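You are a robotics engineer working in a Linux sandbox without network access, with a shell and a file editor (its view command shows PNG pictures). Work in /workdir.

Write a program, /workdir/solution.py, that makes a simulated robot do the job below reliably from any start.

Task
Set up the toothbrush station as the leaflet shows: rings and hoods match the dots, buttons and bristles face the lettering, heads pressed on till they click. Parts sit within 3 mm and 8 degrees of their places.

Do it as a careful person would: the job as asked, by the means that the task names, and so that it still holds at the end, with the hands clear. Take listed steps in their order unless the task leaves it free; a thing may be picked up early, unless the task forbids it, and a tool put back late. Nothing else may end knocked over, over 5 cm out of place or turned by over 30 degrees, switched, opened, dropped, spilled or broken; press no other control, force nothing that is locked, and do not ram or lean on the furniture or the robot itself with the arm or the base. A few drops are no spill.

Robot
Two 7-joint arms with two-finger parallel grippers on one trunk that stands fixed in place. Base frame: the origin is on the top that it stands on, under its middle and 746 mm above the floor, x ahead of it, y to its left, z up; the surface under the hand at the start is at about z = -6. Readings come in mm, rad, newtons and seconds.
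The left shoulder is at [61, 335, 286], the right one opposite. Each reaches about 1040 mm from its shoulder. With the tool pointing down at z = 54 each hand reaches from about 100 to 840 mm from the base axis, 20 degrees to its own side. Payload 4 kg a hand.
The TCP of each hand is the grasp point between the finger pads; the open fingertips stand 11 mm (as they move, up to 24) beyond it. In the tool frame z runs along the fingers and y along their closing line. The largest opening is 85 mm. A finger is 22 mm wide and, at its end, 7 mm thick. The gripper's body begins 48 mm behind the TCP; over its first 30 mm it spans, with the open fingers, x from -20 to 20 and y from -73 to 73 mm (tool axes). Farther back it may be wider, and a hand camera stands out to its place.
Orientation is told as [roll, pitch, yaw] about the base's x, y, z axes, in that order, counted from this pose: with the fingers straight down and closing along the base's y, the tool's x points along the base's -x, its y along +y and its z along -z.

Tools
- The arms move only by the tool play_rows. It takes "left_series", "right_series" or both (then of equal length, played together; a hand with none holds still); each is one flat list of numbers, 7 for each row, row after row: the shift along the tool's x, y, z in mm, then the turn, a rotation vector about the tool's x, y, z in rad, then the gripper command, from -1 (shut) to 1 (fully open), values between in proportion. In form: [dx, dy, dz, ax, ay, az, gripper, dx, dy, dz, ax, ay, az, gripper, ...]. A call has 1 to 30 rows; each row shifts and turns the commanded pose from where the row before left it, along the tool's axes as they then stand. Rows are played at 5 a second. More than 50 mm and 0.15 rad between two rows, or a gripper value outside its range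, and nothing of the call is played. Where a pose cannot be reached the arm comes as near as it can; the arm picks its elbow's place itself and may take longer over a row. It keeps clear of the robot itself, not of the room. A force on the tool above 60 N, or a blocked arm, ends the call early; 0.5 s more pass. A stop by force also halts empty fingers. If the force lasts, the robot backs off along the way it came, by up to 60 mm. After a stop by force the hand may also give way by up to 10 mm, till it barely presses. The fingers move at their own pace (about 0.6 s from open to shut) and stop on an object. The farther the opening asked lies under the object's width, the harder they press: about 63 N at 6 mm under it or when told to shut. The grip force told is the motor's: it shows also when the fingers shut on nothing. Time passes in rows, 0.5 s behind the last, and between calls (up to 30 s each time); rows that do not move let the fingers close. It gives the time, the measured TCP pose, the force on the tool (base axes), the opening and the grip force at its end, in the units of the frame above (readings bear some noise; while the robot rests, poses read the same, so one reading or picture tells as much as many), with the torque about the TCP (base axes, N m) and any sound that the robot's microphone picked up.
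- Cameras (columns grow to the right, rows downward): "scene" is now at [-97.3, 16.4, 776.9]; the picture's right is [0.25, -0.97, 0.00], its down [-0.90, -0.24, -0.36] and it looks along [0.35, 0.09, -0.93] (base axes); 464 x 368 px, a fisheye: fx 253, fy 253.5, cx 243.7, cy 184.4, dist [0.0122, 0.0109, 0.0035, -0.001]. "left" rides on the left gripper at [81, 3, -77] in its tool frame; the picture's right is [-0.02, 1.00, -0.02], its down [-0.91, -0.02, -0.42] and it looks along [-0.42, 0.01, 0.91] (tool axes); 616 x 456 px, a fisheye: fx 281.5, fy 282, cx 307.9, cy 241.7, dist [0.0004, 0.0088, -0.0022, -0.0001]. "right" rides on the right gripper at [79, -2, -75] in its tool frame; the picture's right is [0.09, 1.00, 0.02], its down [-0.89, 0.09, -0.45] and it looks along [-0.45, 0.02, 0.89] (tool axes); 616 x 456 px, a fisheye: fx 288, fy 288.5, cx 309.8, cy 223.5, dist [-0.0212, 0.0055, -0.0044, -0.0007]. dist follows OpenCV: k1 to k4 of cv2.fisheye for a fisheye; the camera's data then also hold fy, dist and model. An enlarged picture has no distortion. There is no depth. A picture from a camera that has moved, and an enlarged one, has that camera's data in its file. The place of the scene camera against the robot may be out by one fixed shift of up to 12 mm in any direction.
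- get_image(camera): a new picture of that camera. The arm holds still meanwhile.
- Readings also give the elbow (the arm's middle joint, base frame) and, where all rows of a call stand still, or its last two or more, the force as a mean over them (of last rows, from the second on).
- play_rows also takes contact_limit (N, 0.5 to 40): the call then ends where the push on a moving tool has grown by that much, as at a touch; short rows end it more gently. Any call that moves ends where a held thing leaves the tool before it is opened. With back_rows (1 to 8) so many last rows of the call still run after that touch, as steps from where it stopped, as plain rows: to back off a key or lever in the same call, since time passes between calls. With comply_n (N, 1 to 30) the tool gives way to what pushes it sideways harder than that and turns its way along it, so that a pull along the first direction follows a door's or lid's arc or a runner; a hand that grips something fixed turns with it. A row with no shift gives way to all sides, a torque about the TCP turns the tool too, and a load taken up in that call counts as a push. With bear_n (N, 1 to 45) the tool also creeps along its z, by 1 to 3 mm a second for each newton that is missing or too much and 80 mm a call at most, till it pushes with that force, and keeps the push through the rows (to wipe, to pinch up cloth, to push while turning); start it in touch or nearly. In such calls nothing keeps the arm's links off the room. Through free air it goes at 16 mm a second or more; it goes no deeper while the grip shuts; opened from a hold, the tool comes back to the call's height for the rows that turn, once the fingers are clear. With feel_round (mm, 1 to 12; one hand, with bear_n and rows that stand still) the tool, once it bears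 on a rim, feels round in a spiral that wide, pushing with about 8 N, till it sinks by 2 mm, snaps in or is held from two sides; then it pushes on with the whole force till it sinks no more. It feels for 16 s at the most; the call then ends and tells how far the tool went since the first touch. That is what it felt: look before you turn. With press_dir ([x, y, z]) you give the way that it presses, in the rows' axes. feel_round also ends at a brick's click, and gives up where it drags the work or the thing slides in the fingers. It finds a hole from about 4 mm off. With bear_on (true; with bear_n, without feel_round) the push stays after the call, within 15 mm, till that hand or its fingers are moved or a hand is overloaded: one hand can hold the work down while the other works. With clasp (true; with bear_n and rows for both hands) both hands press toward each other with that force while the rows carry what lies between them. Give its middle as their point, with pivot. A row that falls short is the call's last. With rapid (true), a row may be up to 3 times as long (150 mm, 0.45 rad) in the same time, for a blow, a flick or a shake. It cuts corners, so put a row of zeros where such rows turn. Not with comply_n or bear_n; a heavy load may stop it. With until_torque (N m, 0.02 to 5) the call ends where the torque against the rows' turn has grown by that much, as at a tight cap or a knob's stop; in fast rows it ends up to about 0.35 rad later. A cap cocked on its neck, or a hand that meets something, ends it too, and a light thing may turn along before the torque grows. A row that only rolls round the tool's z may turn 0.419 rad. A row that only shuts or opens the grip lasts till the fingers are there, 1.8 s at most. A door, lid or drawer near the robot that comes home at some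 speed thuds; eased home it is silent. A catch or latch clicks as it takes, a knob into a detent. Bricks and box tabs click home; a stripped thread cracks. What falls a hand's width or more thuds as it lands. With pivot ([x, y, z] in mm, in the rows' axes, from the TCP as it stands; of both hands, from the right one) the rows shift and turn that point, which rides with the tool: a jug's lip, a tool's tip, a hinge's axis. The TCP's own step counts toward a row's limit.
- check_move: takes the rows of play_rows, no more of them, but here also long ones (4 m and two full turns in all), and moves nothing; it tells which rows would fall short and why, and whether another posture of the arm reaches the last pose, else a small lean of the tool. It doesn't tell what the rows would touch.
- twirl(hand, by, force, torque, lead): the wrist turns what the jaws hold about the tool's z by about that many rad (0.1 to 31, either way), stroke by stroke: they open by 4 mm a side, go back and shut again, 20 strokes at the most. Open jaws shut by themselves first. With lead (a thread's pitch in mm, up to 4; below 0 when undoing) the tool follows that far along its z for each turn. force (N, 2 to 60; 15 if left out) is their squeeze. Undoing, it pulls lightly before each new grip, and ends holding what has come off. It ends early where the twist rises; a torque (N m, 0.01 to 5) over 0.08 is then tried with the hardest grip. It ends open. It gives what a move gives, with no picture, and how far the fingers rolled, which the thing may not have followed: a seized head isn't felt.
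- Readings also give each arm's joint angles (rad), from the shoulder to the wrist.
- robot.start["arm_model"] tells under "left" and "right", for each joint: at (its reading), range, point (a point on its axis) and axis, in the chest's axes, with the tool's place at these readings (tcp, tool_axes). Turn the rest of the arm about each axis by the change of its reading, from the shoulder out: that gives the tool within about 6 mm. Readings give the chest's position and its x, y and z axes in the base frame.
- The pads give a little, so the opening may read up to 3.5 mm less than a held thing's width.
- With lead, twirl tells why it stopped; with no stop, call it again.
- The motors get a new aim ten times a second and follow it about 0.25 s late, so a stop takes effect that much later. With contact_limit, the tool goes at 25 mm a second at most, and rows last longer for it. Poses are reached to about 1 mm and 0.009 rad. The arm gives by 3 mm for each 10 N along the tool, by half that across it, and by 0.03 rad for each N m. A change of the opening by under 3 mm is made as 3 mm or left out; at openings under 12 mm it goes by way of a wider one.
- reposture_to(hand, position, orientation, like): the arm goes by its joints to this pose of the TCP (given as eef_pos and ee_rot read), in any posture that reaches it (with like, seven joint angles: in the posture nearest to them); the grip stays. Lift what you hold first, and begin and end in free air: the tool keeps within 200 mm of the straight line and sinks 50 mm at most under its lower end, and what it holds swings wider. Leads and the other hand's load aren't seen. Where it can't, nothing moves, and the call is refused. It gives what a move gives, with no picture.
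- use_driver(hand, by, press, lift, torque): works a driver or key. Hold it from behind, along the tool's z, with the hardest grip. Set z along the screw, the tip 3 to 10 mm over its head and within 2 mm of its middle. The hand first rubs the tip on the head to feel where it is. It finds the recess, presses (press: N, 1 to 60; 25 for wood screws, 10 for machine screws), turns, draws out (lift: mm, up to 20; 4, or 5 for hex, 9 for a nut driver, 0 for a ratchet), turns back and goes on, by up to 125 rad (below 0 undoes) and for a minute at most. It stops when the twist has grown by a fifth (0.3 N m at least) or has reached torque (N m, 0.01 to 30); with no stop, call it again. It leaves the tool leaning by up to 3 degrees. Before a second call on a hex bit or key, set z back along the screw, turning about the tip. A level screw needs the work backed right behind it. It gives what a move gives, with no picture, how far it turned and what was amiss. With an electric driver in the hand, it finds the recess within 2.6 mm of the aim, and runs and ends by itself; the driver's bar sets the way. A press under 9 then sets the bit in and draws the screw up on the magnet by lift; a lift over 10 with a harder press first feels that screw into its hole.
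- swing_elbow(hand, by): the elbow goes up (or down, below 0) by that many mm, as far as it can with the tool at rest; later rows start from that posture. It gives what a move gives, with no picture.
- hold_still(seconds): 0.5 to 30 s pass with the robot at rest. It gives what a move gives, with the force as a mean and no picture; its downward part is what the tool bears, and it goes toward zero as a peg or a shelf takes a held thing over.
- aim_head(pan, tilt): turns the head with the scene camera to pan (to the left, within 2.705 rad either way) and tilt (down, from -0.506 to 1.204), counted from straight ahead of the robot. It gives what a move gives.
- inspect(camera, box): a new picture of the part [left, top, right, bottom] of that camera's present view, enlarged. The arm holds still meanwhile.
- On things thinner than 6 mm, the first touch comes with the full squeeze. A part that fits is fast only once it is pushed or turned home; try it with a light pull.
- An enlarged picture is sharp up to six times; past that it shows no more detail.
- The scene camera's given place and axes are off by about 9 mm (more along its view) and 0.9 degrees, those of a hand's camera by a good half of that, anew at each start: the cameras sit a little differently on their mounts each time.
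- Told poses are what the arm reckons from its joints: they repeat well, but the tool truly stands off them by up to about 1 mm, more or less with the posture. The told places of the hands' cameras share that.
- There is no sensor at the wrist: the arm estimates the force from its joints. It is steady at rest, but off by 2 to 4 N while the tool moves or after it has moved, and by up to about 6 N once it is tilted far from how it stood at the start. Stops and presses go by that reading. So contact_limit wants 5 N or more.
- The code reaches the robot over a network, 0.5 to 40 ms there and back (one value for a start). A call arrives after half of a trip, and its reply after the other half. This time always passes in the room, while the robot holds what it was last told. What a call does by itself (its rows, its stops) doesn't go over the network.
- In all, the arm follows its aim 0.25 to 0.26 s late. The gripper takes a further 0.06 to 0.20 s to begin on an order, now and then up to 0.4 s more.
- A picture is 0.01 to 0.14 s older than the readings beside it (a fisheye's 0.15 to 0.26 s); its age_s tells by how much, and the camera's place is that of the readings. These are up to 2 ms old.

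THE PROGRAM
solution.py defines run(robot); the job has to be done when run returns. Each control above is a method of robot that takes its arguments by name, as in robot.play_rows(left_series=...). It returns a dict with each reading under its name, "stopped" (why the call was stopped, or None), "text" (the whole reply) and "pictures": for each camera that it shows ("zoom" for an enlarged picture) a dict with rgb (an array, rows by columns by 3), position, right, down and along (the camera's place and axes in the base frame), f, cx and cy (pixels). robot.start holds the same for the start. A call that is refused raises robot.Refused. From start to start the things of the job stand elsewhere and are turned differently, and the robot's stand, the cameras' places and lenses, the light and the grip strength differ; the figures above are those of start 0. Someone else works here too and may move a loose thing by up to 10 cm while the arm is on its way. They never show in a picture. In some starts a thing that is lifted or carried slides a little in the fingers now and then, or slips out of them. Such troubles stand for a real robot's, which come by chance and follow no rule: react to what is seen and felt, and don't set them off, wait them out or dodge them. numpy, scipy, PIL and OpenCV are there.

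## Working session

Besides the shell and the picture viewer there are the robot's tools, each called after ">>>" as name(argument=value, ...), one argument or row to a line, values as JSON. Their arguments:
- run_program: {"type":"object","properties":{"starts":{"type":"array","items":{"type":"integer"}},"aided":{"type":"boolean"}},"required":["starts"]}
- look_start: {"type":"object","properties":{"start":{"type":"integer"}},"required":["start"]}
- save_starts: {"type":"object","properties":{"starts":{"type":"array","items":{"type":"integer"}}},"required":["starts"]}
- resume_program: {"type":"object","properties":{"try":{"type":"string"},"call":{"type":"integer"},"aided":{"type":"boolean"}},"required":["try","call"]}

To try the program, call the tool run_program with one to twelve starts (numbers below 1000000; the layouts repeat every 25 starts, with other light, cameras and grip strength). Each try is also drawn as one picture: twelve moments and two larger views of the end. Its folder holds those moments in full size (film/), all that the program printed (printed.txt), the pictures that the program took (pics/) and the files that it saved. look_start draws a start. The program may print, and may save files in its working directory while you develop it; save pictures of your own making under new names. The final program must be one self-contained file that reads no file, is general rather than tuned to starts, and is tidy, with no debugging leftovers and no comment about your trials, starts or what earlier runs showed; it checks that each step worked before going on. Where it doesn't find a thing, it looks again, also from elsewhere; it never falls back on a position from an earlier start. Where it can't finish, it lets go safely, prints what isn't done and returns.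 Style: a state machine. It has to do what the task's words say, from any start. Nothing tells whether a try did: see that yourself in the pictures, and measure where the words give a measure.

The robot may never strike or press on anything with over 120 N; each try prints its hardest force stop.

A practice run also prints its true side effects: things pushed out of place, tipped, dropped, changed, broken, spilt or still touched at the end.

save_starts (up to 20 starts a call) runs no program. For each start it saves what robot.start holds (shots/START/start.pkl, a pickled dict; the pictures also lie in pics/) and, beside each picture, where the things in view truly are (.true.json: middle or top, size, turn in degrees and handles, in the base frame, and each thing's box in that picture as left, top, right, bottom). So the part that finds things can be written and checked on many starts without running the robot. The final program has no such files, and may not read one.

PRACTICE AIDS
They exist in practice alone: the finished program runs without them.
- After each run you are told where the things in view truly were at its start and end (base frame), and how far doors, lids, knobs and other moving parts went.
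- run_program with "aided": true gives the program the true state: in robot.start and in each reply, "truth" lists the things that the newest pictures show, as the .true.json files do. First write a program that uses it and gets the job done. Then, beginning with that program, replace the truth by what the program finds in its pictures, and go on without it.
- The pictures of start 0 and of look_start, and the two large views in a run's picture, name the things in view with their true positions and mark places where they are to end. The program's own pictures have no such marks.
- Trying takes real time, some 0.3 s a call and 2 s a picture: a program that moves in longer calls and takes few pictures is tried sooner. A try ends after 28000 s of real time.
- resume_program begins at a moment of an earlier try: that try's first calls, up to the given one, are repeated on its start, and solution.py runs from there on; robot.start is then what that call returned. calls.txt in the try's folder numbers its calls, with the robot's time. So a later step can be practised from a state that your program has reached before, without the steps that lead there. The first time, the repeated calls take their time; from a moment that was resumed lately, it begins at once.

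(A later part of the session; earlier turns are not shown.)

```bash
cd /workdir && cat src/g_hand.py src/h_arm.py src/i_plan.py
```

```text
# ---------------------------------------------------------------- the hand's body

FULL_OPENING = 85.0


def hand_pose(position, azimuth, tilt=0.0):
    """The tool pointing down with its camera toward azimuth; a tilt above 0 lowers the camera."""
    return standing(position, azimuth) @ turn(Y * tilt) @ turn(X * np.pi)


def tip_reach(opening):
    """How far the fingertips stand beyond the TCP."""
    return np.sqrt(57.0 ** 2 - (opening / 2 - 6) ** 2) - 32.7


@functools.lru_cache(None)
def finger_solids(opening):
    inner, tip = opening / 2, tip_reach(opening)
    elbow = 69 - 7 * (opening / FULL_OPENING) ** 2
    solids = []
    for side in (-1, 1):
        def plate(half, *section):
            return np.array([(x, side * y, z) for x in (-half, half) for y, z in section])

        pad = side * inner, side * (inner + 7.5)
        solids += [
            Solid("pad", corners((-11, 11), pad, (tip - 38, tip - 3.5)), corners((-7.5, 7.5), pad, [tip])),
            Solid("back", plate(8, (inner + 7, tip - 3), (inner + 14, tip - 6), (inner + 14, tip - 40),
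                                (inner + 7, tip - 40))),
            Solid("knuckle", plate(13.5, (inner + 1, tip - 38), (inner + 14, tip - 37), (inner + 30, tip - 43),
                                   (inner + 33, tip - 52), (inner + 1, tip - 52))),
            Solid("link", plate(19.5, (inner + 19, tip - 51), (inner + 24, tip - 44), (inner + 32, tip - 47),
                                (elbow + 6, -88), (elbow - 6, -94))),
            Solid("link", plate(19.5, (inner + 1, tip - 40), (inner + 13, tip - 40), (inner + 14, tip - 48),
                                (20, -80), (7, -76)))]
    return solids


PALM = Solid("palm", corners((-19, 19), (-22, 22), [-49]), corners((-19, 19), (-42, 42), (-75, -100)))
BODY_SOLIDS = [
    PALM,
    lathe("wrist", (-92, 38), (-260, 40), (-330, 48)),
    Solid("plug", corners((-58, -33), (-18, 18), (-83, -122))),
    Solid("camera", corners((62, 98), (-16, 16), (-76, -118))),
    Solid("visor", corners((30, 78), (-46, 46), (-133, -175)))]


@functools.lru_cache(None)
def hand_skin(opening):
    """Points all over the hand, in the tool's frame."""
    return np.vstack([solid.skin(8 if solid.paint == "link" else 4) for solid in finger_solids(opening)]
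                     + [solid.skin(12) for solid in BODY_SOLIDS])


def lowest_point(pose, opening):
    return apply(pose, hand_skin(round(opening)))[:, 2].min()
# ---------------------------------------------------------------- an arm

ROW_TIME = 0.2
TRAVEL_Z = 330.0
TOLD_ZERO = np.diag([-1.0, 1.0, -1.0])


class Halted(Exception):
    """A move ended before its goal."""


class Arm:
    """One arm with its hand camera. aim is the commanded pose of the tool, pose the measured one."""

    def __init__(self, robot, name):
        self.robot = robot
        self.name = name
        model = robot.start["arm_model"][name]
        axes, points = np.array(model["axis"]), np.array(model["point"])
        self.shoulder = np.array(robot.start["chest position"]) + (*points[0, :2], points[1, 2])
        self.side = np.sign(self.shoulder[1])
        links = np.diff([points[1], points[3], points[5], model["tcp"]], axis=0)
        self.links = norm(links)
        self.senses = np.sign([axes[0, 2], 1, 1, 1, axes[4] @ links[1], 1, axes[6] @ links[2]])
        self.asked = FULL_OPENING
        self.clicks = 0
        self.failed = []
        picture = robot.start["pictures"][name]
        self.camera = Camera(name, picture)
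        self.read(robot.start)
        self.aim = self.pose
        self.mount = inverse(self.pose) @ told_pose(picture)

    def read(self, reply):
        self.pose = shift(reply[f"{self.name}_eef_pos"] + self.camera.bias)
        self.pose[:3, :3] = Rotation.from_euler("xyz", reply[f"{self.name}_ee_rot"]).as_matrix() @ TOLD_ZERO
        self.force = np.array(reply.get(f"{self.name}_mean force", reply[f"{self.name}_ft_force"]))
        self.opening = reply[f"{self.name}_opening"]
        self.squeeze = reply[f"{self.name}_gripper_force"]
        self.joints = np.array(reply[f"{self.name}_joint angles"]) * self.senses
        self.text = reply["text"]
        self.clicks += any(sound in self.text.partition("heard:")[2] for sound in ("snap", "click"))

    def wrist(self, pose):
        """Where the wrist is at a pose of the tool, seen from the shoulder."""
        return pose[:3, 3] - pose[:3, 2] * self.links[2] - self.shoulder

    def posture(self, pose, strict=True):
        """The joint angles that reach a pose with the elbow straight up; if strict, None near a limit."""
        wrist = self.wrist(pose)
        upper, fore, _ = self.links
        span, pan = np.clip(norm(wrist), upper - fore + 1, upper + fore - 1), heading(wrist)
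        lift = np.arccos(unit(wrist)[2]) - np.arccos((upper ** 2 + span ** 2 - fore ** 2) / (2 * upper * span))
        bend = np.arccos((span ** 2 - upper ** 2 - fore ** 2) / (2 * upper * fore))
        rest = inverse(turn(Z * pan) @ turn(Y * (lift + bend))) @ pose @ turn(Z * np.pi)
        twist, nod, roll = heading(rest[:, 2]), lean_of(rest), np.arctan2(rest[2, 1], -rest[2, 0])
        within = (norm(wrist[:2]) > 90 and abs(pan) < 2.6 and 0.35 < bend < 2.47 and abs(twist) < 2.2
                  and 0.15 < nod < 1.95 and abs(roll) < 2.95)
        return np.array([pan, lift, 0.0, bend, twist, nod, roll]) if within or not strict else None

    def reached(self, posture):
        """The tool's pose at these joint angles."""
        pan, lift, swivel, bend, twist, nod, roll = posture
        upper, fore, tool = (Z * length for length in self.links)
        return (standing(self.shoulder, pan) @ turn(Y * lift) @ standing(upper, swivel) @ turn(Y * bend)
                @ standing(fore, twist) @ turn(Y * nod) @ standing(tool, roll + np.pi))

    def overhead(self, pose):
        """The pose at travel height above this one, leaning less if the wrist needs that; None out of reach."""
        pose = at_height(pose, TRAVEL_Z)
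        for share in (0, 0.15, 0.3):
            option = pose @ turn(np.cross(pose[2, :3], Z) * share)
            if self.posture(option) is not None:
                return option
        return None

    def arc(self, goal):
        """Poses at travel height, from above the tool to above a goal, that keep every joint in its range."""
        start, goal = (at_height(pose, TRAVEL_Z) if self.overhead(pose) is None else self.overhead(pose)
                       for pose in (self.aim, goal))
        first, last = self.posture(start, strict=False), self.posture(goal, strict=False)
        change = last - first
        way = abs(change[0]) * max(norm(self.wrist(pose)[:2]) for pose in (start, goal))
        count = max(way / 40, norm((goal - start)[:3, 3]) / 35, abs(change[6] - change[0]) / 0.12, abs(change[4]) / 0.12)
        return [at_height(self.reached(posture), TRAVEL_Z) for posture in np.linspace(first, last, int(count) + 2)]

    def rows(self, poses, speed, turn_speed):
        """Rows that lead from the commanded pose through poses in straight lines."""
        rows, last = [], self.aim
        for pose in poses:
            way, twist = pose[:3, 3] - last[:3, 3], rotvec(inverse(last) @ pose)
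            count = int(max(norm(way) / speed, norm(twist) / turn_speed) / ROW_TIME + 0.999)
            for index in range(count):
                axes = (last @ turn(twist * index / count))[:3, :3]
                rows.append([*(way @ axes / count), *(twist / count)])
            last = pose
        return rows

    def series(self, rows):
        command = np.clip(2 * self.asked / FULL_OPENING - 1, -1, 1)
        return {f"{self.name}_series": [float(value) for row in rows for value in (*row, command)]}

    def play(self, rows, goal, **options):
        """Plays rows that end at goal. Returns whether the tool got there."""
        for first in range(0, len(rows), 30):
            reply = self.robot.play_rows(**self.series(rows[first:first + 30]), **options)
            self.read(reply)
            if reply["stopped"] or "out of reach" in self.text:
                self.aim = self.pose
                return False
        arrived = norm((goal - self.pose)[:3, 3]) < 30
        self.aim = goal if arrived else self.pose
        return arrived

    def move(self, *poses, speed=240.0, turn_speed=0.73, settle=0):
        if not self.play(self.rows(poses, speed, turn_speed) + [np.zeros(6)] * settle, poses[-1]):
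            raise Halted(self.text)

    def feel(self, pose):
        """Goes straight down toward a pose. Returns whether it was stopped on the way, as by a touch."""
        if self.play(self.rows([pose], 25, 0.3), pose, contact_limit=8):
            return False
        self.aim = at_height(pose, self.pose[2, 3])
        return True

    def grip(self, opening):
        self.asked = opening
        self.play([np.zeros(6)], self.aim)

    def swing(self, pose, posture=None, splits=3):
        """Goes to a pose by the joints, which brings the elbow up. A way that is refused is halved."""
        posture = self.posture(pose, strict=False) if posture is None else posture
        angles = Rotation.from_matrix(pose[:3, :3] @ TOLD_ZERO).as_euler("xyz")
        try:
            reply = self.robot.reposture_to(hand=self.name, position=(pose[:3, 3] - self.camera.bias).tolist(),
                                            orientation=angles.tolist(), like=(posture * self.senses).tolist())
        except self.robot.Refused:
            if not splits:
                raise
            halfway = (self.joints + posture) / 2
            self.swing(at_height(self.reached(halfway), (self.aim + pose)[2, 3] / 2), halfway, splits - 1)
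            self.swing(pose, posture, splits - 1)
        else:
            self.read(reply)
            self.aim = self.pose if reply["stopped"] else pose
            if reply["stopped"]:
                raise Halted(self.text)

    def follow(self, poses):
        """Goes along a way. Where the upper arm stands upright, rows would let the elbow wander: it swings then."""
        postures = np.array([self.posture(pose, strict=False) for pose in (self.aim, *poses)])
        wandered = np.abs(self.joints - postures[0]).max() > 0.5
        if wandered or (postures[:, 1].min() < 0.15 and np.ptp(postures[:, 0]) > 0.1):
            height = max(TRAVEL_Z, *(pose[2, 3] for pose in poses))
            self.move(at_height(poses[0], height))
            with contextlib.suppress(self.robot.Refused):
                self.swing(at_height(poses[-1], height))
            poses = [*(at_height(pose, height) for pose in self.arc(poses[-1])), poses[-1]]
        self.move(*poses, settle=2)

    def viewpoint(self, target, distance, azimuth, tilt):
        """The tool's pose at which the camera looks straight at a target from that far."""
        pose = hand_pose((0, 0, 0), azimuth, tilt)
        lens = pose @ self.mount
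        return shift(target - lens[:3, 2] * distance - lens[:3, 3]) @ pose

    def before_lens(self, points):
        return apply(inverse(self.pose @ self.mount @ self.camera.correction), points)

    def faces(self, point):
        """Whether a point lies well within the camera's field."""
        right, down, _ = unit(self.before_lens(point))
        return abs(right) < 0.64 and abs(down) < 0.5

    def look(self, points):
        """A view of the room round these points."""
        if apart(self.aim, self.pose, 1.7, 0.013):
            self.aim = self.pose
        reply = self.robot.inspect(camera=self.name, box=self.camera.box(self.before_lens(points)))
        hand = [solid.moved(self.pose) for solid in (PALM, *finger_solids(round(self.opening)))]
        return View(self.camera, reply["pictures"]["zoom"], hand)
# ---------------------------------------------------------------- choosing a grasp

TILTS = (0.0, -0.25, 0.25, -0.5, 0.5, -0.65, 0.65, -0.8, 0.8, -2.35, 2.35)
ROOM_TO_LEAN = np.array([[-200.0, -640.0], [600.0, 470.0]])

Grip = collections.namedtuple("Grip", "azimuth width point cost")

GRIPS = {
    "timer": [Grip(0, 24, (0, 0, 65), 0)],
    "beaker": [Grip(0, 53.5, (0, 0, 66), 0)],
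    "ring": [Grip(0, 21.4, (0, 0, 4.4), 0)],
    "tray": [Grip(0, 31.6, (0, 0, 36), 0)],
    "hood": [Grip(0, 22.5, (0, 0, 17), 0), Grip(QUARTER, 19.3, (0, 0, 17), 0)],
    "handle": [Grip(quarters * QUARTER, (29, 26)[quarters % 2] - narrowing, (0, 0, z), cost)
               for z, narrowing, cost in ((105, 0, 0), (119, 0.8, 1.5), (129, 2.2, 3)) for quarters in range(4)],
    "head": [Grip(side * QUARTER, 11.5, (0, 0, 63), 0) for side in (-1, 1)]
            + [Grip(azimuth, 15.5, (0, -4.25, 63), 4) for azimuth in (0, np.pi)],
}


class Move(collections.namedtuple("Move", "cost arm part spin grasp goal width opening")):
    """How a part gets to a goal pose. grasp is the tool's pose in the part's frame, turned by the symmetry spin."""

    @property
    def pick(self):
        return self.part.pose @ self.spin @ self.grasp

    @property
    def clearance(self):
        """How far above the pick the open fingers are clear of the part."""
        return self.part.top + 8 - lowest_point(self.pick, self.opening)


def centred(held, grasp):
    """A part's pose in the tool's frame once the pads have squared it and brought it to their middle."""
    planned = inverse(grasp)
    return shift((held - planned)[:3, 3] * (1, 0, 1)) @ planned


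class Prism:
    """The upright block with rounded corners that holds some points and all below them.

    berth is the room to be left round it for being known only roughly."""

    def __init__(self, points, berth=0.0):
        flat = points[:, :2].astype(np.float32)
        centre, size, angle = cv2.minAreaRect(flat)
        spare = max(size[0] * size[1] - cv2.contourArea(cv2.convexHull(flat)), 0)
        self.centre = np.array(centre)
        self.axes = turn(Z * np.radians(angle))[:2, :2]
        self.corner = min(np.sqrt(spare / (4 - np.pi)), min(size) / 2)
        self.core = np.array(size) / 2 - self.corner
        self.top = points[:, 2].max()
        self.berth = berth

    def beside(self, points):
        offsets = np.abs((points[..., :2] - self.centre) @ self.axes) - self.core
        return norm(np.maximum(offsets, 0)) + np.minimum(offsets.max(-1), 0) - self.corner - self.berth

    def gap(self, points):
        """The least room between the block and points; heights are known well and count double."""
        above = 2 * (points[:, 2] - self.top) - self.berth
        low = above < 30
        return np.maximum(self.beside(points[low]), above[low]).min(initial=30.0)


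def crowding(points, prisms):
    """The cost of coming so near to things; infinite at a touch."""
    low, high = points[:, :2].min(0), points[:, :2].max(0)
    cost = 0.0
    for prism in prisms:
        if norm(prism.centre - np.clip(prism.centre, low, high)) < norm(prism.core) + prism.corner + prism.berth + 15:
            gap = prism.gap(points)
            if gap < 1.5:
                return np.inf
            cost += (max(14 - gap, 0) / 7) ** 2
    return cost


def route(arm, goal, body, prisms, least):
    """Poses from above the tool to above a goal, just so high that body (tool frame) passes over all things."""
    poses = arm.arc(goal)
    heights = []
    for pose in poses:
        points = apply(pose, body)
        rise = least - points[:, 2].min()
        for prism in prisms:
            rise = max(rise, prism.top + 22 - points[prism.beside(points) < 40, 2].min(initial=np.inf))
        while rise < 0 and arm.posture(shift(Z * rise) @ pose) is None:
            rise += 15
        heights.append(pose[2, 3] + rise)
    heights[0], heights[-1] = max(heights[0], arm.aim[2, 3]), max(heights[-1], goal[2, 3])
    heights = np.minimum(np.maximum.accumulate(heights), np.maximum.accumulate(heights[::-1])[::-1])
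    steps = np.arange(len(poses))
    heights = (heights - 25 * np.abs(steps - steps[:, None])).max(1)
    return [at_height(pose, z) for pose, z in zip(poses, heights)]


def strain(arm, pose):
    """The cost of an arm's posture at a pose, to which it comes straight down; infinite out of reach."""
    overhead = None if arm.posture(pose) is None else arm.overhead(pose)
    if overhead is None:
        return np.inf
    above = [at_height(pose, min(pose[2, 3] + rise, 290)) for rise in (50, 110)]
    postures = [arm.posture(between) for between in (pose, *above, overhead)]
    if any(posture is None for posture in postures):
        return np.inf
    _, _, _, bend, twist, _, roll = np.array(postures).T
    wrist = (arm.wrist(pose) + arm.shoulder)[:2]
    low, high = np.minimum(ROOM_TO_LEAN[0], pose[:2, 3] - 40), np.maximum(ROOM_TO_LEAN[1], pose[:2, 3] + 40)
    if np.ptp(roll) > 2 or (wrist < low).any() or (wrist > high).any():
        return np.inf
    return (4 * max(bend.max() - 2.3, 0) + 2 * max(0.9 - bend.min(), 0) + 2 * max(np.abs(roll).max() - 2.2, 0)
            + max(np.abs(twist).max() - 1.0, 0) + norm(arm.wrist(pose)) / 500
            + 6 * sum(not apart(pose, failed, 30, 0.4) for failed in arm.failed))


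def spins(kind):
    return [turn(Z * 2 * np.pi * index / SYMMETRY[kind]) for index in range(SYMMETRY[kind])]


def cheapest(options, extra):
    """The (cost, option) that is least once extra(option) is added to the costs, or (inf, None)."""
    best = np.inf, None
    for cost, option in sorted(options, key=lambda entry: entry[0]):
        if cost >= best[0]:
            break
        best = min(best, (cost + extra(option), option), key=lambda entry: entry[0])
    return best


def plan_place(arm, goals, grasp, width, pick, prisms):
    """The (cost, goal) at which a part that is held so can best be let go, or (inf, None)."""
    places = []
    for goal in goals:
        place = goal @ grasp
        reach = strain(arm, place)
        if reach < np.inf and abs(place[2, 1]) < 0.3 and place[2, 2] < -0.55:
            places.append((reach + 0.3 * abs(arm.posture(place)[6] - arm.posture(pick, strict=False)[6]), goal))
    return cheapest(places, lambda goal: crowding(apply(goal @ grasp, hand_skin(round(width + 7))), prisms))


def plan_move(arm, part, goals, prisms, bound=np.inf):
    """The best Move by which an arm brings a part to one of the goal poses, or None."""
    best = None
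    for tilt, grip in itertools.product(TILTS, GRIPS[part.kind]):
        cost = grip.cost + 3 * abs(tilt) + (tilt != 0)
        if cost >= bound:
            continue
        width = grip.width * part.scale
        shut = hand_skin(round(width))
        grasp = hand_pose(np.array(grip.point) * part.scale, grip.azimuth, tilt) @ shift(Z * (11 - tip_reach(width)))
        picks = []
        for spin in spins(part.kind):
            pick = part.pose @ spin @ grasp
            if abs(pick[2, 1]) > 0.3 or pick[2, 2] > -0.55:
                continue
            pick = shift(Z * max(part.bottom + 2 - apply(pick, shut)[:, 2].min(), 0)) @ pick
            reach = strain(arm, pick) + 10 * abs(pick[2, 1])
            picks += [(reach + extra, (spin, pick, round(width + room))) for room, extra in ((14, 0), (7, 0.7))]
        pick_cost, choice = cheapest(picks, lambda option: crowding(apply(option[1], hand_skin(option[2])), prisms))
        if cost + pick_cost >= bound:
            continue
        spin, pick, opening = choice
        grasp = inverse(part.pose @ spin) @ pick
        place_cost, goal = plan_place(arm, goals, grasp, width, pick, prisms)
        if cost + pick_cost + place_cost < bound:
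            bound = cost + pick_cost + place_cost
            best = Move(bound, arm, part, spin, grasp, goal, width, opening)
    return best


def rock(arm, foot, axis, cycles, twist=0.0, rise=0.0, swivel=0.0):
    """Rocks a held handle about an axis through its foot while turning it, raising it or swivelling it to and fro."""
    arm.move(*(shift(foot + Z * rise * share) @ turn(axis * 0.06 * np.sin(2 * np.pi * cycles * share))
               @ turn(Z * (twist * share + swivel * np.sin(6 * np.pi * share))) @ shift(-foot) @ arm.aim
               for share in np.linspace(0, 1, 8 * cycles + 1)))


def loosen(arm, handle, rack):
    """A handle that stands askew jams in its socket: it is turned square while it is pressed down and rocked."""
    askew = wrap(yaw_of(handle.pose) - yaw_of(rack.pose), np.pi)
    twist = -askew if abs(askew) < 0.91 else -wrap(askew, QUARTER)
    if abs(twist) > 0.1:
        arm.move(shift(Z * -11) @ arm.aim, speed=15)
        rock(arm, handle.point((0, 0, -2)), rack.pose[:3, 0], int(abs(twist) / 0.09 + 1), twist=twist)
        arm.move(shift(Z * 11) @ arm.aim, speed=30)
```

```bash
cd /workdir && cat src/j_scene.py
```

```text
# ---------------------------------------------------------------- what is where

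TABLE = np.array([[-80.0, -680.0], [760.0, 620.0]])
TRUNK = [lathe("foot", (-10, 50), (45, 50)), Solid("block", corners((-80, 50), (-35, 35), (45, 112))),
         Solid("mast", corners((-100, 25), (-25, 25), (112, 800)))]


def area_round(points, margin):
    return np.array([points[:, :2].min(0) - margin, points[:, :2].max(0) + margin])


class Scene:
    """The parts, and the props among which they stand: station, leaflet, board and rack."""

    def __init__(self, station, shoulders):
        self.robot = TRUNK + [lathe("arm", (-300, 55), (55, 55)).moved(shift(shoulder)) for shoulder in shoulders]
        self.props = {"station": station}
        self.parts = []
        self.table = station.pose[2, 3]

    @property
    def station(self):
        return self.props["station"]

    def things(self, *but):
        return [thing for thing in (*self.props.values(), *self.parts) if thing not in but]

    def blockers(self, thing, *but):
        """The solids that may hide some of a thing."""
        near = [other for other in self.things(thing, *but)
                if norm(other.middle - thing.middle) < 2 * other.shape.radius + thing.shape.radius + 60]
        return self.robot + [solid for other in near for solid in other.solids()]

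    def prisms(self, *but):
        """The room that a hand has to keep out of."""
        prisms = [Prism(solid.points, 5) for solid in self.robot]
        for thing in self.things(*but):
            if thing.kind == "leaflet":
                prisms += [Prism(thing.point(corners((-210, 210), (y, 186), [38 + 1.73 * y])), 6)
                           for y in range(0, 150, 19)]
            else:
                prisms += [Prism(solid.points) for solid in thing.solids()]
        return prisms

    def find_prop(self, kind, views):
        """Finds the board, the largest wooden thing, or the leaflet, which stands beyond the station."""
        model = resting(Thing(kind, 1.0, np.eye(4)), -Z)
        if kind == "board":
            places = blobs(model, views, TABLE, self.table, 1)
        else:
            places = self.station.point(corners((-270, -90, 90, 270), (240, 400), [0])) * (1, 1, 0)
        best = 0.35
        for place in places:
            thing = model.at(shift(place + Z * self.table) @ model.pose)
            thing, standout = close_in(thing, best_views(thing, views, 12), period=2 * np.pi / SYMMETRY[kind])
            if standout > best:
                best = standout
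                self.props[kind] = fit(thing, best_views(thing, views, 12), (5, 5, 0, 0, 0, 0.05), reach=6)

    def find_rack(self, views):
        """The rack lies along the handles that stand in it."""
        feet = sorted((part.pose[:3, 3] for part in self.parts if part.kind == "handle"), key=lambda foot: foot[1])
        if len(feet) == len(RACK_SOCKETS):
            pose = at_height(standing(np.mean(feet, 0), heading(feet[-1] - feet[0])), self.table)
            rack = Thing("rack", self.station.scale, pose)
            self.props["rack"] = fit(rack, best_views(rack, views), (1, 1, 0, 0, 0, 0.01), self.blockers(rack))

    def floors(self, model, area):
        """Where a part may rest: (height, area, test of a place) for the table and the top of each prop."""
        tops = {kind: Prism(prop.points()) for kind, prop in self.props.items()}
        yield self.table, area, lambda place: all(top.beside(place) > 0 for top in tops.values())
        if model.kind == "handle" and lean_of(model.pose) < 0.1:
            yield self.table + RACK_SOCKETS[0, 2] * model.scale, area, lambda place: tops["station"].beside(place) > 0
        for kind in tops.keys() - {"leaflet"}:
            within = np.clip(area_round(self.props[kind].points(), 25), *area)
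            if np.ptp(within, axis=0).min() > 20:
                yield tops[kind].top, within, lambda place, top=tops[kind]: top.beside(place) < 3

    def find_parts(self, kind, colour, count, views, area, sides):
        """Adds up to count more parts of a kind that rest on one of these sides. Returns those found."""
        rated = []
        for side in sides:
            model = resting(Thing(kind, self.station.scale, np.eye(4), colour), side)
            period = 2 * np.pi / (SYMMETRY[kind] if side[2] else 1)
            for z, within, bears in self.floors(model, area):
                for place in blobs(model, views, within, z, count + 4):
                    thing = model.at(shift(place + Z * z) @ model.pose)
                    if not bears(place) or self.taken(thing):
                        continue
                    some, blockers = best_views(thing, views, 5, self.robot), self.blockers(thing)
                    thing, standout = close_in(thing, some, blockers, period)
                    if standout > 0.15:
                        thing = fit(thing, some, ON_SUPPORT, blockers, reach=2)
                        edges = agreement(thing, some, blockers)[0]
                        rated.append((edges + standout / 2, thing))
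        found = []
        self.rated = sorted(rated, key=lambda entry: -entry[0])
        for rating, thing in self.rated:
            if len(found) < count and rating > 0.62 and not self.taken(thing):
                found.append(thing)
                self.parts.append(thing)
        for thing in found:
            thing.pose = oriented(thing, best_views(thing, views, 10, self.robot), self.blockers(thing)).pose
        return found

    def free_poses(self, part, side):
        """Poses of a part resting on that side, at a few places on the table with room round them."""
        plane = grid(np.arange(120, 460, 20), np.arange(-440, 400, 20), self.table)
        room = np.min([prism.beside(plane) - prism.top / 12 for prism in self.prisms()], 0)
        rest = resting(part, side).pose
        return [standing(plane[index], yaw) @ rest for index in peaks(room, 4, 35, 8) for yaw in np.arange(12) * np.pi / 6]

    def taken(self, thing):
        """Whether a known part or the robot fills the place of this one."""
        solids = self.robot + [solid for part in self.parts for solid in part.solids()]
        return (any(norm(part.middle - thing.middle) < 13 for part in self.parts)
                or any(solid.hides(thing.middle[None], thing.middle + Z, 3)[0] for solid in solids))

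    def rack_of(self, part):
        """The rack, if this part stands in it."""
        rack = self.props.get("rack")
        return rack if rack and Prism(rack.points()).gap(part.point([(0, 0, 5)])) < 0 else None

    def rack_rose(self, view, handle, rise):
        """Whether a view shows that the rack came along with a handle that was raised so far."""
        rack = self.props["rack"]
        foot = handle.pose[:3, 3]
        ends = rack.point([(-117, 0, 0), (117, 0, 0)])
        hinge = ends[norm(ends - foot).argmax()]
        tipped = shift(hinge) @ turn(np.cross(foot - hinge, Z) * rise / norm(foot - hinge) ** 2) @ shift(-hinge)
        guesses = [rack, rack.at(tipped @ rack.pose), rack.at(shift(Z * rise) @ rack.pose)]
        seen = best_fit(guesses, [view], (2, 2, 1, 0.02, 0.01, 0.03), self.blockers(rack), shift(foot))
        return (apply(seen.pose @ inverse(rack.pose), foot) - foot)[2] > rise / 2

    def track(self, thing, views, spread, *but):
        """Fits a thing anew if the last of the views still shows it about there. Returns whether it does."""
        blockers = self.blockers(thing, *but)
        found = best_fit([thing, close_in(thing, views, blockers)[0]], views, spread, blockers)
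        edges, paint = agreement(found, views[-1:], blockers)
        there = edges > 0.5 and paint > 0.2
        if there:
            thing.pose = found.pose
        return there

    def gone(self, thing, view):
        """Whether a view shows a thing's place clearly, and empty."""
        blockers = self.blockers(thing)
        if view.shows(thing.points()).mean() < 0.9:
            return False
        if len(contour(thing, view, blockers).points) < 0.7 * len(contour(thing, view).points):
            return False
        edges, paint = agreement(fit(thing, [view], ON_SUPPORT, blockers), [view], blockers)
        return edges + paint / 2 < 0.35
```

```bash
cd /workdir && cat src/k_job.py
```

```text
# ---------------------------------------------------------------- the job

STEPS = (("timer", "tray"), ("beaker",), ("handle",), ("ring",), ("head",), ("hood",))
# How far a part goes into or over its host, from how far above that it is aimed,
# and how far under its width the fingers are told to shut.
Handling = collections.namedtuple("Handling", "entry hover squeeze")
HANDLING = {"timer": Handling(22, 20, 5), "tray": Handling(22, 20, 5), "beaker": Handling(22, 20, 5),
            "handle": Handling(22, 65, 8), "ring": Handling(33, 18, 4), "head": Handling(24, 20, 11),
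            "hood": Handling(25, 20, 4)}
# Camera places over one half of the table (x, y, azimuth), and toward a spot (distance, azimuth, tilt).
LOOKOUTS = ((170, 460, QUARTER), (430, 410, 0.0), (410, 130, 0.0), (170, 110, -QUARTER))
CLOSE_LOOKS = ((330, -2.6, -0.1), (380, -QUARTER, 0.2), (290, -0.2, -0.42), (320, 1.2, -0.1))
SEARCH_LOOKS = ((400, -2.6, -0.1), (430, -QUARTER, 0.1), (380, -0.2, -0.42), (400, 1.2, -0.1))
FRONT_LOOKS = ((320, -2.6, 0.2), (320, -3.5, 0.2))
TILES = corners((70, 320, 570), (-510, -255, 0, 255, 510), [20])
# How far off a thing may be: three shifts and three turns.
NEARBY = (2, 2, 0.3, 0.004, 0.004, 0.15)
IN_HAND = (1.5, 1, 0.5, 0.02, 0.03, 0.03)
STATION_PLAY = (1.5, 1.5, 0.3, 0, 0, 0.002)
HOST_PLAY = (1.5, 1.5, 0.3, 0.005, 0.005, 0.01)
IN_SEAT = (1.5, 1.5, 1.5, 0.02, 0.02, 0.1)
MOST_TRIES = 8
MOST_MISSES = 6
MOST_SURVEYS = 5
MOST_HALTS = 40

State = enum.Enum("State", "PREPARE SURVEY CHOOSE APPROACH GRASP LIFT CARRY AIM INSERT PRESS RELEASE VERIFY "
                           "INSPECT SEARCH RECOVER FINISH DONE")


class Seat:
    """A part's place, at an offset from its host: the station, or the part in the seat below."""

    def __init__(self, kind, offset, colour=None, below=None, after=None):
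        self.kind = kind
        self.offset = np.array(offset, float)
        self.position = self.offset + (below.position if below else 0)
        self.colour = colour
        self.below = below
        self.after = after or below
        self.part = None
        self.inspected = False
        self.tries = 0

    def __str__(self):
        return f"{self.colour} {self.kind}" if self.colour else self.kind

    @property
    def ready(self):
        return self.part is None and self.tries < MOST_TRIES and (self.after is None or self.after.part is not None)

    def takes(self, part):
        return (part.kind, part.colour) == (self.kind, self.colour)

    def goal(self, station):
        return standing(station.point(self.position), yaw_of(station.pose))

    def holds(self, part, station):
        """Whether a part sits well in this seat. Parts on a handle share its play in the station."""
        goal = self.goal(station)
        askew = wrap(yaw_of(part.pose) - yaw_of(goal), 2 * np.pi / SYMMETRY[self.kind]) * (SYMMETRY[self.kind] <= 2)
        distance, angle = (4.5, 0.12) if self.below else (3.0, 0.06)
        return norm(part.middle - part.at(goal).middle) < distance and max(abs(askew), lean_of(part.pose)) < angle


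def seats_for(colours):
    """All seats in the leaflet's order, for the dots' colours from left to right."""
    wells = [Seat(kind, (*at, WELL_FLOOR)) for kind, at, _ in WELLS]
    handles = [seat for seat in wells if seat.kind == "handle"]
    rings = [Seat("ring", (0, 0, 128), colours[COLUMNS.index(seat.offset[0])], seat) for seat in handles]
    heads = [Seat("head", (0, 0, 137.3), None, ring.below, ring) for ring in rings]
    hoods = [Seat("hood", (0, -4.25, 52.3), ring.colour, head) for ring, head in zip(rings, heads)]
    return wells + rings + heads + hoods


class Job:
    """The state machine. Each state is the method of its name, which returns the next state."""

    def __init__(self, robot):
        self.robot = robot
        self.arms = [Arm(robot, name) for name in ("left", "right")]
        self.arm = self.arms[0]  # the arm at work; the other one is parked
        self.scene = None
        self.seats = []
        self.move = None         # the planned Move of a part
        self.seat = None         # the seat that it goes to; None if it is only set down
        self.held = None         # its pose in the tool's frame while it is gripped
        self.origin = None       # its pose when it was lifted
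        self.goal = None         # the pose at which it is to be let go
        self.lost = []           # parts that are no longer where they were
        self.surveys = 0
        self.halts = 0
        self.misses = 0

    def run(self):
        state = State.PREPARE
        while state is not State.DONE:
            try:
                state = getattr(self, state.name.lower())()
            except (Halted, self.robot.Refused):
                self.halts += 1
                state = State.RECOVER if self.halts < MOST_HALTS else State.FINISH

    # -------- getting about

    def other(self, arm):
        return self.arms[arm is self.arms[0]]

    def parking(self, arm):
        middle = self.scene.station.middle[1] if self.scene else 0.0
        return hand_pose((260, np.clip(middle + arm.side * 400, -500, 420), 350), 0)

    def park(self, arm):
        if apart(arm.aim, self.parking(arm), 5, 0.1):
            arm.move(arm.arc(arm.aim)[0])
            arm.swing(self.parking(arm))

    def engage(self, arm):
        self.park(self.other(arm))
        self.arm = arm

    def travel(self, goal, *load):
        """Brings the tool over all things to above a goal; higher while some part is unaccounted for."""
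        body = hand_skin(round(max(self.arm.opening, self.arm.asked)))[::3]
        body = np.vstack([body, *(apply(self.held, part.shape.points) for part in load)])
        prisms = self.scene.prisms(*load)[len(self.scene.robot):]
        self.arm.follow(route(self.arm, goal, body, prisms, 185 if self.missing() else 100))

    def look_round(self, spot, radius, looks):
        """Views of a spot from those of several sides that the hand can get to."""
        arm, views = self.arm, []
        for distance, azimuth, tilt in looks:
            pose = arm.viewpoint(spot, distance, arm.side * azimuth, tilt)
            prisms = self.obstacles(arm) if self.scene else []
            if strain(arm, pose) < np.inf and not crowding(apply(pose, hand_skin(round(FULL_OPENING))), prisms):
                arm.move(arm.arc(pose)[0])
                arm.asked = FULL_OPENING
                arm.follow([*arm.arc(pose), pose])
                views.append(arm.look(ball(spot, radius)))
        return views

    # -------- keeping track of the parts

    def loose(self):
        return [part for part in self.scene.parts if all(seat.part is not part for seat in self.seats)]

    def missing(self):
        """How many parts of each (kind, colour) are still to be found."""
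        return (collections.Counter((seat.kind, seat.colour) for seat in self.seats)
                - collections.Counter((part.kind, part.colour) for part in self.scene.parts))

    def find_missing(self, views, area, fallen):
        for (kind, colour), count in sorted(self.missing().items(), key=lambda item: -SHAPES[item[0][0]].radius):
            sides = (-Z, *SIDES[kind]) if fallen or kind == "hood" else (-Z,)
            self.scene.find_parts(kind, colour, count, views, area, sides)
            if kind == "handle" and "rack" not in self.scene.props:
                self.scene.find_rack(views)

    def lose(self, part):
        self.scene.parts.remove(part)
        self.lost.append(part)
        return State.SEARCH

    def holding(self):
        return self.arm.opening > max(self.arm.asked + 1, self.move.width - 5)

    @property
    def place(self):
        """The tool's pose that brings the held part to its goal."""
        return self.goal @ inverse(self.held)

    # -------- planning

    def obstacles(self, arm, *but):
        return self.scene.prisms(*but) + [Prism(outline(800, 100, at=self.parking(self.other(arm))[:2, 3]))]

    def plan(self, parts, goals, *but):
        """The best Move of one of the parts to one of the goals, or None."""
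        best = None
        for part, arm in sorted(itertools.product(parts, self.arms), key=lambda pair: -pair[1].side * pair[0].middle[1]):
            best = plan_move(arm, part, goals, self.obstacles(arm, part, *but), best.cost if best else np.inf) or best
        return best

    def plan_seating(self, seat):
        """A Move of a loose part straight into a seat. One that is nearly there already goes first."""
        goal = seat.goal(self.scene.station)
        parts = [part for part in self.loose() if seat.takes(part)]
        parts = [part for part in parts if not apart(part.pose, goal, 25, np.pi)] or parts
        covered = [seat.below.part] if seat.kind == "hood" else []
        return self.plan(parts, [goal @ spin for spin in spins(seat.kind)], *covered)

    def plan_detour(self, seat):
        """A Move to a free spot: of a part for a seat, to be taken anew from there, or of one that is in its way."""
        parts = [part for part in self.loose() if seat.takes(part)]
        neighbours = [other for other in self.loose() if any(0 < norm(other.middle - part.middle) < 110 for part in parts)]
        for part in parts + neighbours:
            for side in (-Z, X, -X, Y, -Y) if lean_of(part.pose) > 2 else (-Z,):
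                move = self.plan([part], self.scene.free_poses(part, side))
                if move:
                    return move
        return None

    # -------- states

    def prepare(self):
        for arm in self.arms:
            arm.move(at_height(arm.aim, max(arm.aim[2, 3], 310)),
                     shift((320, arm.shoulder[1], 350) - arm.aim[:3, 3]) @ arm.aim)
        self.robot.aim_head(pan=0.0, tilt=1.05)
        self.park(self.arm)
        return State.SURVEY

    def survey(self):
        """Both hands look over the table. The first time, the station's dots show how their cameras sit."""
        self.surveys += 1
        views, station = [], self.scene and self.scene.station
        for arm in self.arms:
            self.engage(arm)
            self.park(arm)
            arm.asked = FULL_OPENING
            for x, y, azimuth in LOOKOUTS:
                spot = np.array([x, arm.side * y, 0.0])
                pose = arm.viewpoint(spot, 440, arm.side * azimuth, -0.42)
                arm.move(*arm.arc(pose), pose, settle=2)
                views.append(arm.look(ball(spot, 400)))
                station = station or find_station(views[-1], STATION_TOP - 5)
                views += [arm.look(tile + corners((-150, 150), (-150, 150), [0])) for tile in TILES if arm.faces(tile)]
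            if station and not self.scene:
                views += self.look_round(station.point(DOTS.mean(0)), 115, CLOSE_LOOKS)
        if not self.scene:
            for reach in (20, 5):
                sightings = read_dots(views, station, reach)
                station, misfit = calibrate(sightings, station)
            balance(views, station)
            self.scene = Scene(station, [arm.shoulder for arm in self.arms])
            self.seats = seats_for(dot_colours(sightings))
        for kind in OWN_SIZE:
            self.scene.find_prop(kind, views)
        for fallen in (False, True):
            self.find_missing(views, TABLE, fallen)
        self.park(self.arm)
        return State.CHOOSE

    def choose(self):
        """Plans the next move of the first step that isn't done. Each step is inspected before the next."""
        for kinds in STEPS:
            seats = [seat for seat in self.seats if seat.kind in kinds]
            for planner, seat in itertools.product((self.plan_seating, self.plan_detour), seats):
                self.move = planner(seat) if seat.ready else None
                if self.move:
                    seat.tries += 1
                    self.seat = seat if planner == self.plan_seating else None
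                    return State.APPROACH
            if any(seat.part and not seat.inspected for seat in seats):
                return State.INSPECT
        return State.FINISH

    def approach(self):
        """Comes down over the part, looking twice whether it and its neighbours are still there."""
        arm, part = self.move.arm, self.move.part
        self.engage(arm)
        arm.asked = self.move.opening
        planned = self.move.pick
        self.travel(planned)
        views = [arm.look(ball(part.middle, 120))]
        for other in self.loose():
            if self.scene.gone(other, views[0]):
                return self.lose(other)
        self.scene.track(part, views, ON_SUPPORT)
        arm.move(shift(Z * self.move.clearance) @ self.move.pick, speed=100, settle=2)
        views.append(arm.look(ball(part.middle, part.shape.radius + 12)))
        if part.kind == "hood":
            part.pose = oriented(part, views, self.scene.blockers(part)).pose
        if not self.scene.track(part, views, NEARBY):
            return self.lose(part)
        return State.CHOOSE if apart(planned, self.move.pick, 9, 0.25) else State.GRASP

    def grasp(self):
        arm, part, pick = self.arm, self.move.part, self.move.pick
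        above = shift(Z * self.move.clearance) @ pick
        arm.move(above, speed=50)
        arm.feel(pick)
        if (arm.pose - pick)[2, 3] < 3:
            arm.grip(self.move.width - HANDLING[part.kind].squeeze)
            if self.holding() and arm.opening < self.move.width + 2:
                self.held = centred(inverse(arm.pose) @ part.pose @ self.move.spin, self.move.grasp)
                self.goal, self.origin = self.move.goal, arm.pose @ self.held
                self.misses = arm.clicks = 0
                return State.LIFT if apart(self.origin, self.goal, 12, 0.3) else State.INSERT
            arm.grip(self.move.opening)
        arm.failed.append(pick)
        arm.move(above, speed=60)
        return self.lose(part)

    def lift(self):
        """Raises the part. A handle is drawn by stages; if the rack comes along, it is put back and worked loose."""
        arm, part = self.arm, self.move.part
        rack = self.scene.rack_of(part)
        if not rack:
            arm.move(shift(Z * 30) @ arm.aim, speed=40)
            return State.CARRY if self.holding() else State.RECOVER
        loosen(arm, part, rack)
        start, self.origin = arm.aim, arm.pose @ self.held
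        if self.misses:
            rock(arm, part.point((0, 0, 9)), rack.pose[:3, 0], 12, rise=20, swivel=0.12)
        for rise in (24, 34) if self.misses else (12, 30):
            arm.move(shift(Z * rise) @ start, speed=30, settle=1)
            part.pose = arm.pose @ self.held
            if not self.holding():
                return State.RECOVER
            if self.scene.rack_rose(arm.look(rack.points()), part, rise):
                arm.feel(start)
                part.pose = self.origin
                return self.miss(State.LIFT, 2)
        self.misses = 0
        return State.CARRY

    def carry(self):
        self.travel(self.place, self.move.part)
        return State.AIM if self.holding() else State.RECOVER

    def aim(self):
        """Hovers over the goal and sees how the part hangs in the fingers and where its host stands."""
        arm, part, seat = self.arm, self.move.part, self.seat
        entry, hover, _ = HANDLING[part.kind]
        arm.move(shift(Z * (entry * part.scale + hover)) @ self.place, speed=100, settle=2)
        part.pose = arm.pose @ self.held
        view = arm.look(np.vstack([ball(part.middle, part.shape.radius + 5), ball(self.goal[:3, 3] + Z * 10, 38)]))
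        slid = [part.at(shift(Z * -drop) @ arm.pose @ turn(Y * angle) @ self.held)
                for drop in (0, 3, 6, 10, 14) for angle in (0, -0.07, 0.07, -0.16, 0.16)]
        blockers = self.scene.blockers(part)
        seen = best_fit(slid, [view], IN_HAND, blockers, arm.pose)
        if agreement(seen, [view], blockers)[0] > 0.6:
            part.pose, self.held = seen.pose, inverse(arm.pose) @ seen.pose
        if seat:
            host, play = (seat.below.part, HOST_PLAY) if seat.below else (self.scene.station, STATION_PLAY)
            host = fit(host, [view], play, self.scene.blockers(host), shift(host.point(seat.offset)))
            self.goal = standing(host.point(seat.offset), yaw_of(self.goal))
        unsure = unit(arm.pose[:3, 0] * (1, 1, 0))
        self.goal = shift(unsure * 1.5 * (self.misses // 2) * (-1) ** self.misses) @ self.goal
        return State.INSERT

    def insert(self):
        """Lowers the part till it is borne. It has to have gone all the way by then."""
        arm, part = self.arm, self.move.part
        arm.move(at_height(self.place, max(arm.aim[2, 3], self.place[2, 3] + 4)), speed=25, turn_speed=0.2)
        borne = arm.feel(shift(Z * -9) @ self.place)
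        short = (arm.pose - self.place)[2, 3]
        if not self.holding() or not self.seat:
            return State.RELEASE
        if borne and part.kind == "head" and short < 10:
            return State.PRESS
        if borne and short < 3.5:
            return State.RELEASE
        return self.miss(State.AIM) if apart(self.origin, self.goal, 12, 0.3) else State.RELEASE

    def miss(self, again, weight=1):
        """Counts a failed go. After too many, the part is set down: on a free spot, or where it came from."""
        self.misses += weight
        if self.misses < MOST_MISSES:
            return again
        arm, part = self.arm, self.move.part
        arm.failed.append(arm.pose)
        stuck = again is State.LIFT or not self.seat
        self.seat, self.goal, self.misses = None, arm.pose @ self.held if stuck else self.origin, 0
        if stuck:
            return State.INSERT
        goal = plan_place(arm, self.scene.free_poses(part, -Z), inverse(self.held), self.move.width, arm.pose,
                          self.obstacles(arm, part))[1]
        self.goal = self.goal if goal is None else goal
        return State.CARRY

    def press(self):
        """Pushes the head on, harder and harder, till it clicks."""
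        arm = self.arm
        for _ in range(16):
            if arm.force[2] > (12 if arm.clicks else 49):
                break
            arm.move(shift(Z * -2) @ arm.aim, speed=12)
        arm.move(at_height(arm.aim, arm.pose[2, 3]), speed=30)
        return State.RELEASE

    def release(self):
        arm, part = self.arm, self.move.part
        arm.grip(self.move.width + 7)
        top = part.at(arm.pose @ self.held).top
        part.pose, self.held = self.goal, None
        if self.seat:
            self.seat.part, self.seat.inspected = part, False
        arm.move(shift(Z * (top + 12 - lowest_point(arm.pose, arm.asked))) @ arm.aim, speed=80, settle=2)
        return State.VERIFY

    def verify(self):
        """Sees whether the part stayed where it was let go."""
        part = self.move.part
        view = self.arm.look(ball(part.middle, part.shape.radius + 18))
        there = self.scene.track(part, [view], NEARBY)
        if self.seat:
            return State.CHOOSE if there and self.seat.holds(part, self.scene.station) else State.INSPECT
        return State.CHOOSE if there else self.lose(part)

    def inspect(self):
        """Looks at newly seated parts from the front. One that sits badly counts as loose again."""
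        seats = [seat for seat in self.seats if seat.part and not seat.inspected]
        points = np.vstack([seat.part.points() for seat in seats])
        spot = (points.min(0) + points.max(0)) / 2
        for seat in seats:
            seat.inspected = True
        views = []
        for arm in (self.arm, self.other(self.arm)):
            if len(views) < 2:
                self.engage(arm)
                views += self.look_round(spot, norm(points - spot).max() + 10, FRONT_LOOKS)
        for seat in seats if views else ():
            part, blockers = seat.part, self.scene.blockers(seat.part)
            rises = np.linspace(0, HANDLING[part.kind].entry, 6)
            seen = best_fit([part.at(shift(Z * rise) @ part.pose) for rise in rises], views, IN_SEAT, blockers)
            part.pose = (oriented(seen, views, blockers) if part.kind == "handle" else seen).pose
            edges, paint = agreement(part, views, blockers)
            if edges + paint / 2 < 0.45:
                seat.part = None
                self.lose(part)
            elif not seat.holds(part, self.scene.station) and seat.tries < MOST_TRIES:
                seat.part = None
        return State.SEARCH if self.lost else State.CHOOSE

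    def search(self):
        """Looks round where parts were last seen, and over the whole table if that doesn't do."""
        while self.lost:
            spot = self.lost.pop().middle * (1, 1, 0)
            self.engage(self.arms[int(spot[1] < self.scene.station.middle[1])])
            self.find_missing(self.look_round(spot, 170, SEARCH_LOOKS), area_round(spot[None], 170), True)
        return State.SURVEY if self.missing() and self.surveys < MOST_SURVEYS else State.CHOOSE

    def recover(self):
        """Goes on after a move that was cut short or a part that left the fingers."""
        arm = self.arm
        if not self.scene:
            return State.SURVEY if self.surveys < MOST_SURVEYS else State.FINISH
        if self.held is None:
            if self.move:
                arm.failed.append(self.move.pick)
            return State.SEARCH if self.lost else State.CHOOSE
        arm.grip(arm.asked)
        if self.holding():
            return self.miss(State.CARRY, 3)
        if norm((arm.pose - self.place)[:2, 3]) < 8:
            return State.RELEASE
        self.move.part.pose, self.held = arm.pose @ self.held, None
        arm.grip(self.move.opening)
        return self.lose(self.move.part)

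    def finish(self):
        """Sets down what is still held, takes the hands away and tells what isn't done."""
        with contextlib.suppress(Halted, self.robot.Refused):
            if self.held is not None:
                self.arm.feel(at_height(self.arm.aim, self.scene.table))
                self.arm.grip(self.move.opening)
            self.park(self.arm)
        undone = [str(seat) for seat in self.seats if seat.part is None] if self.scene else ["any part (no station seen)"]
        print("Not in place: " + ", ".join(undone) if undone else "The toothbrush station is set up.")
        return State.DONE


def run(robot):
    Job(robot).run()
```

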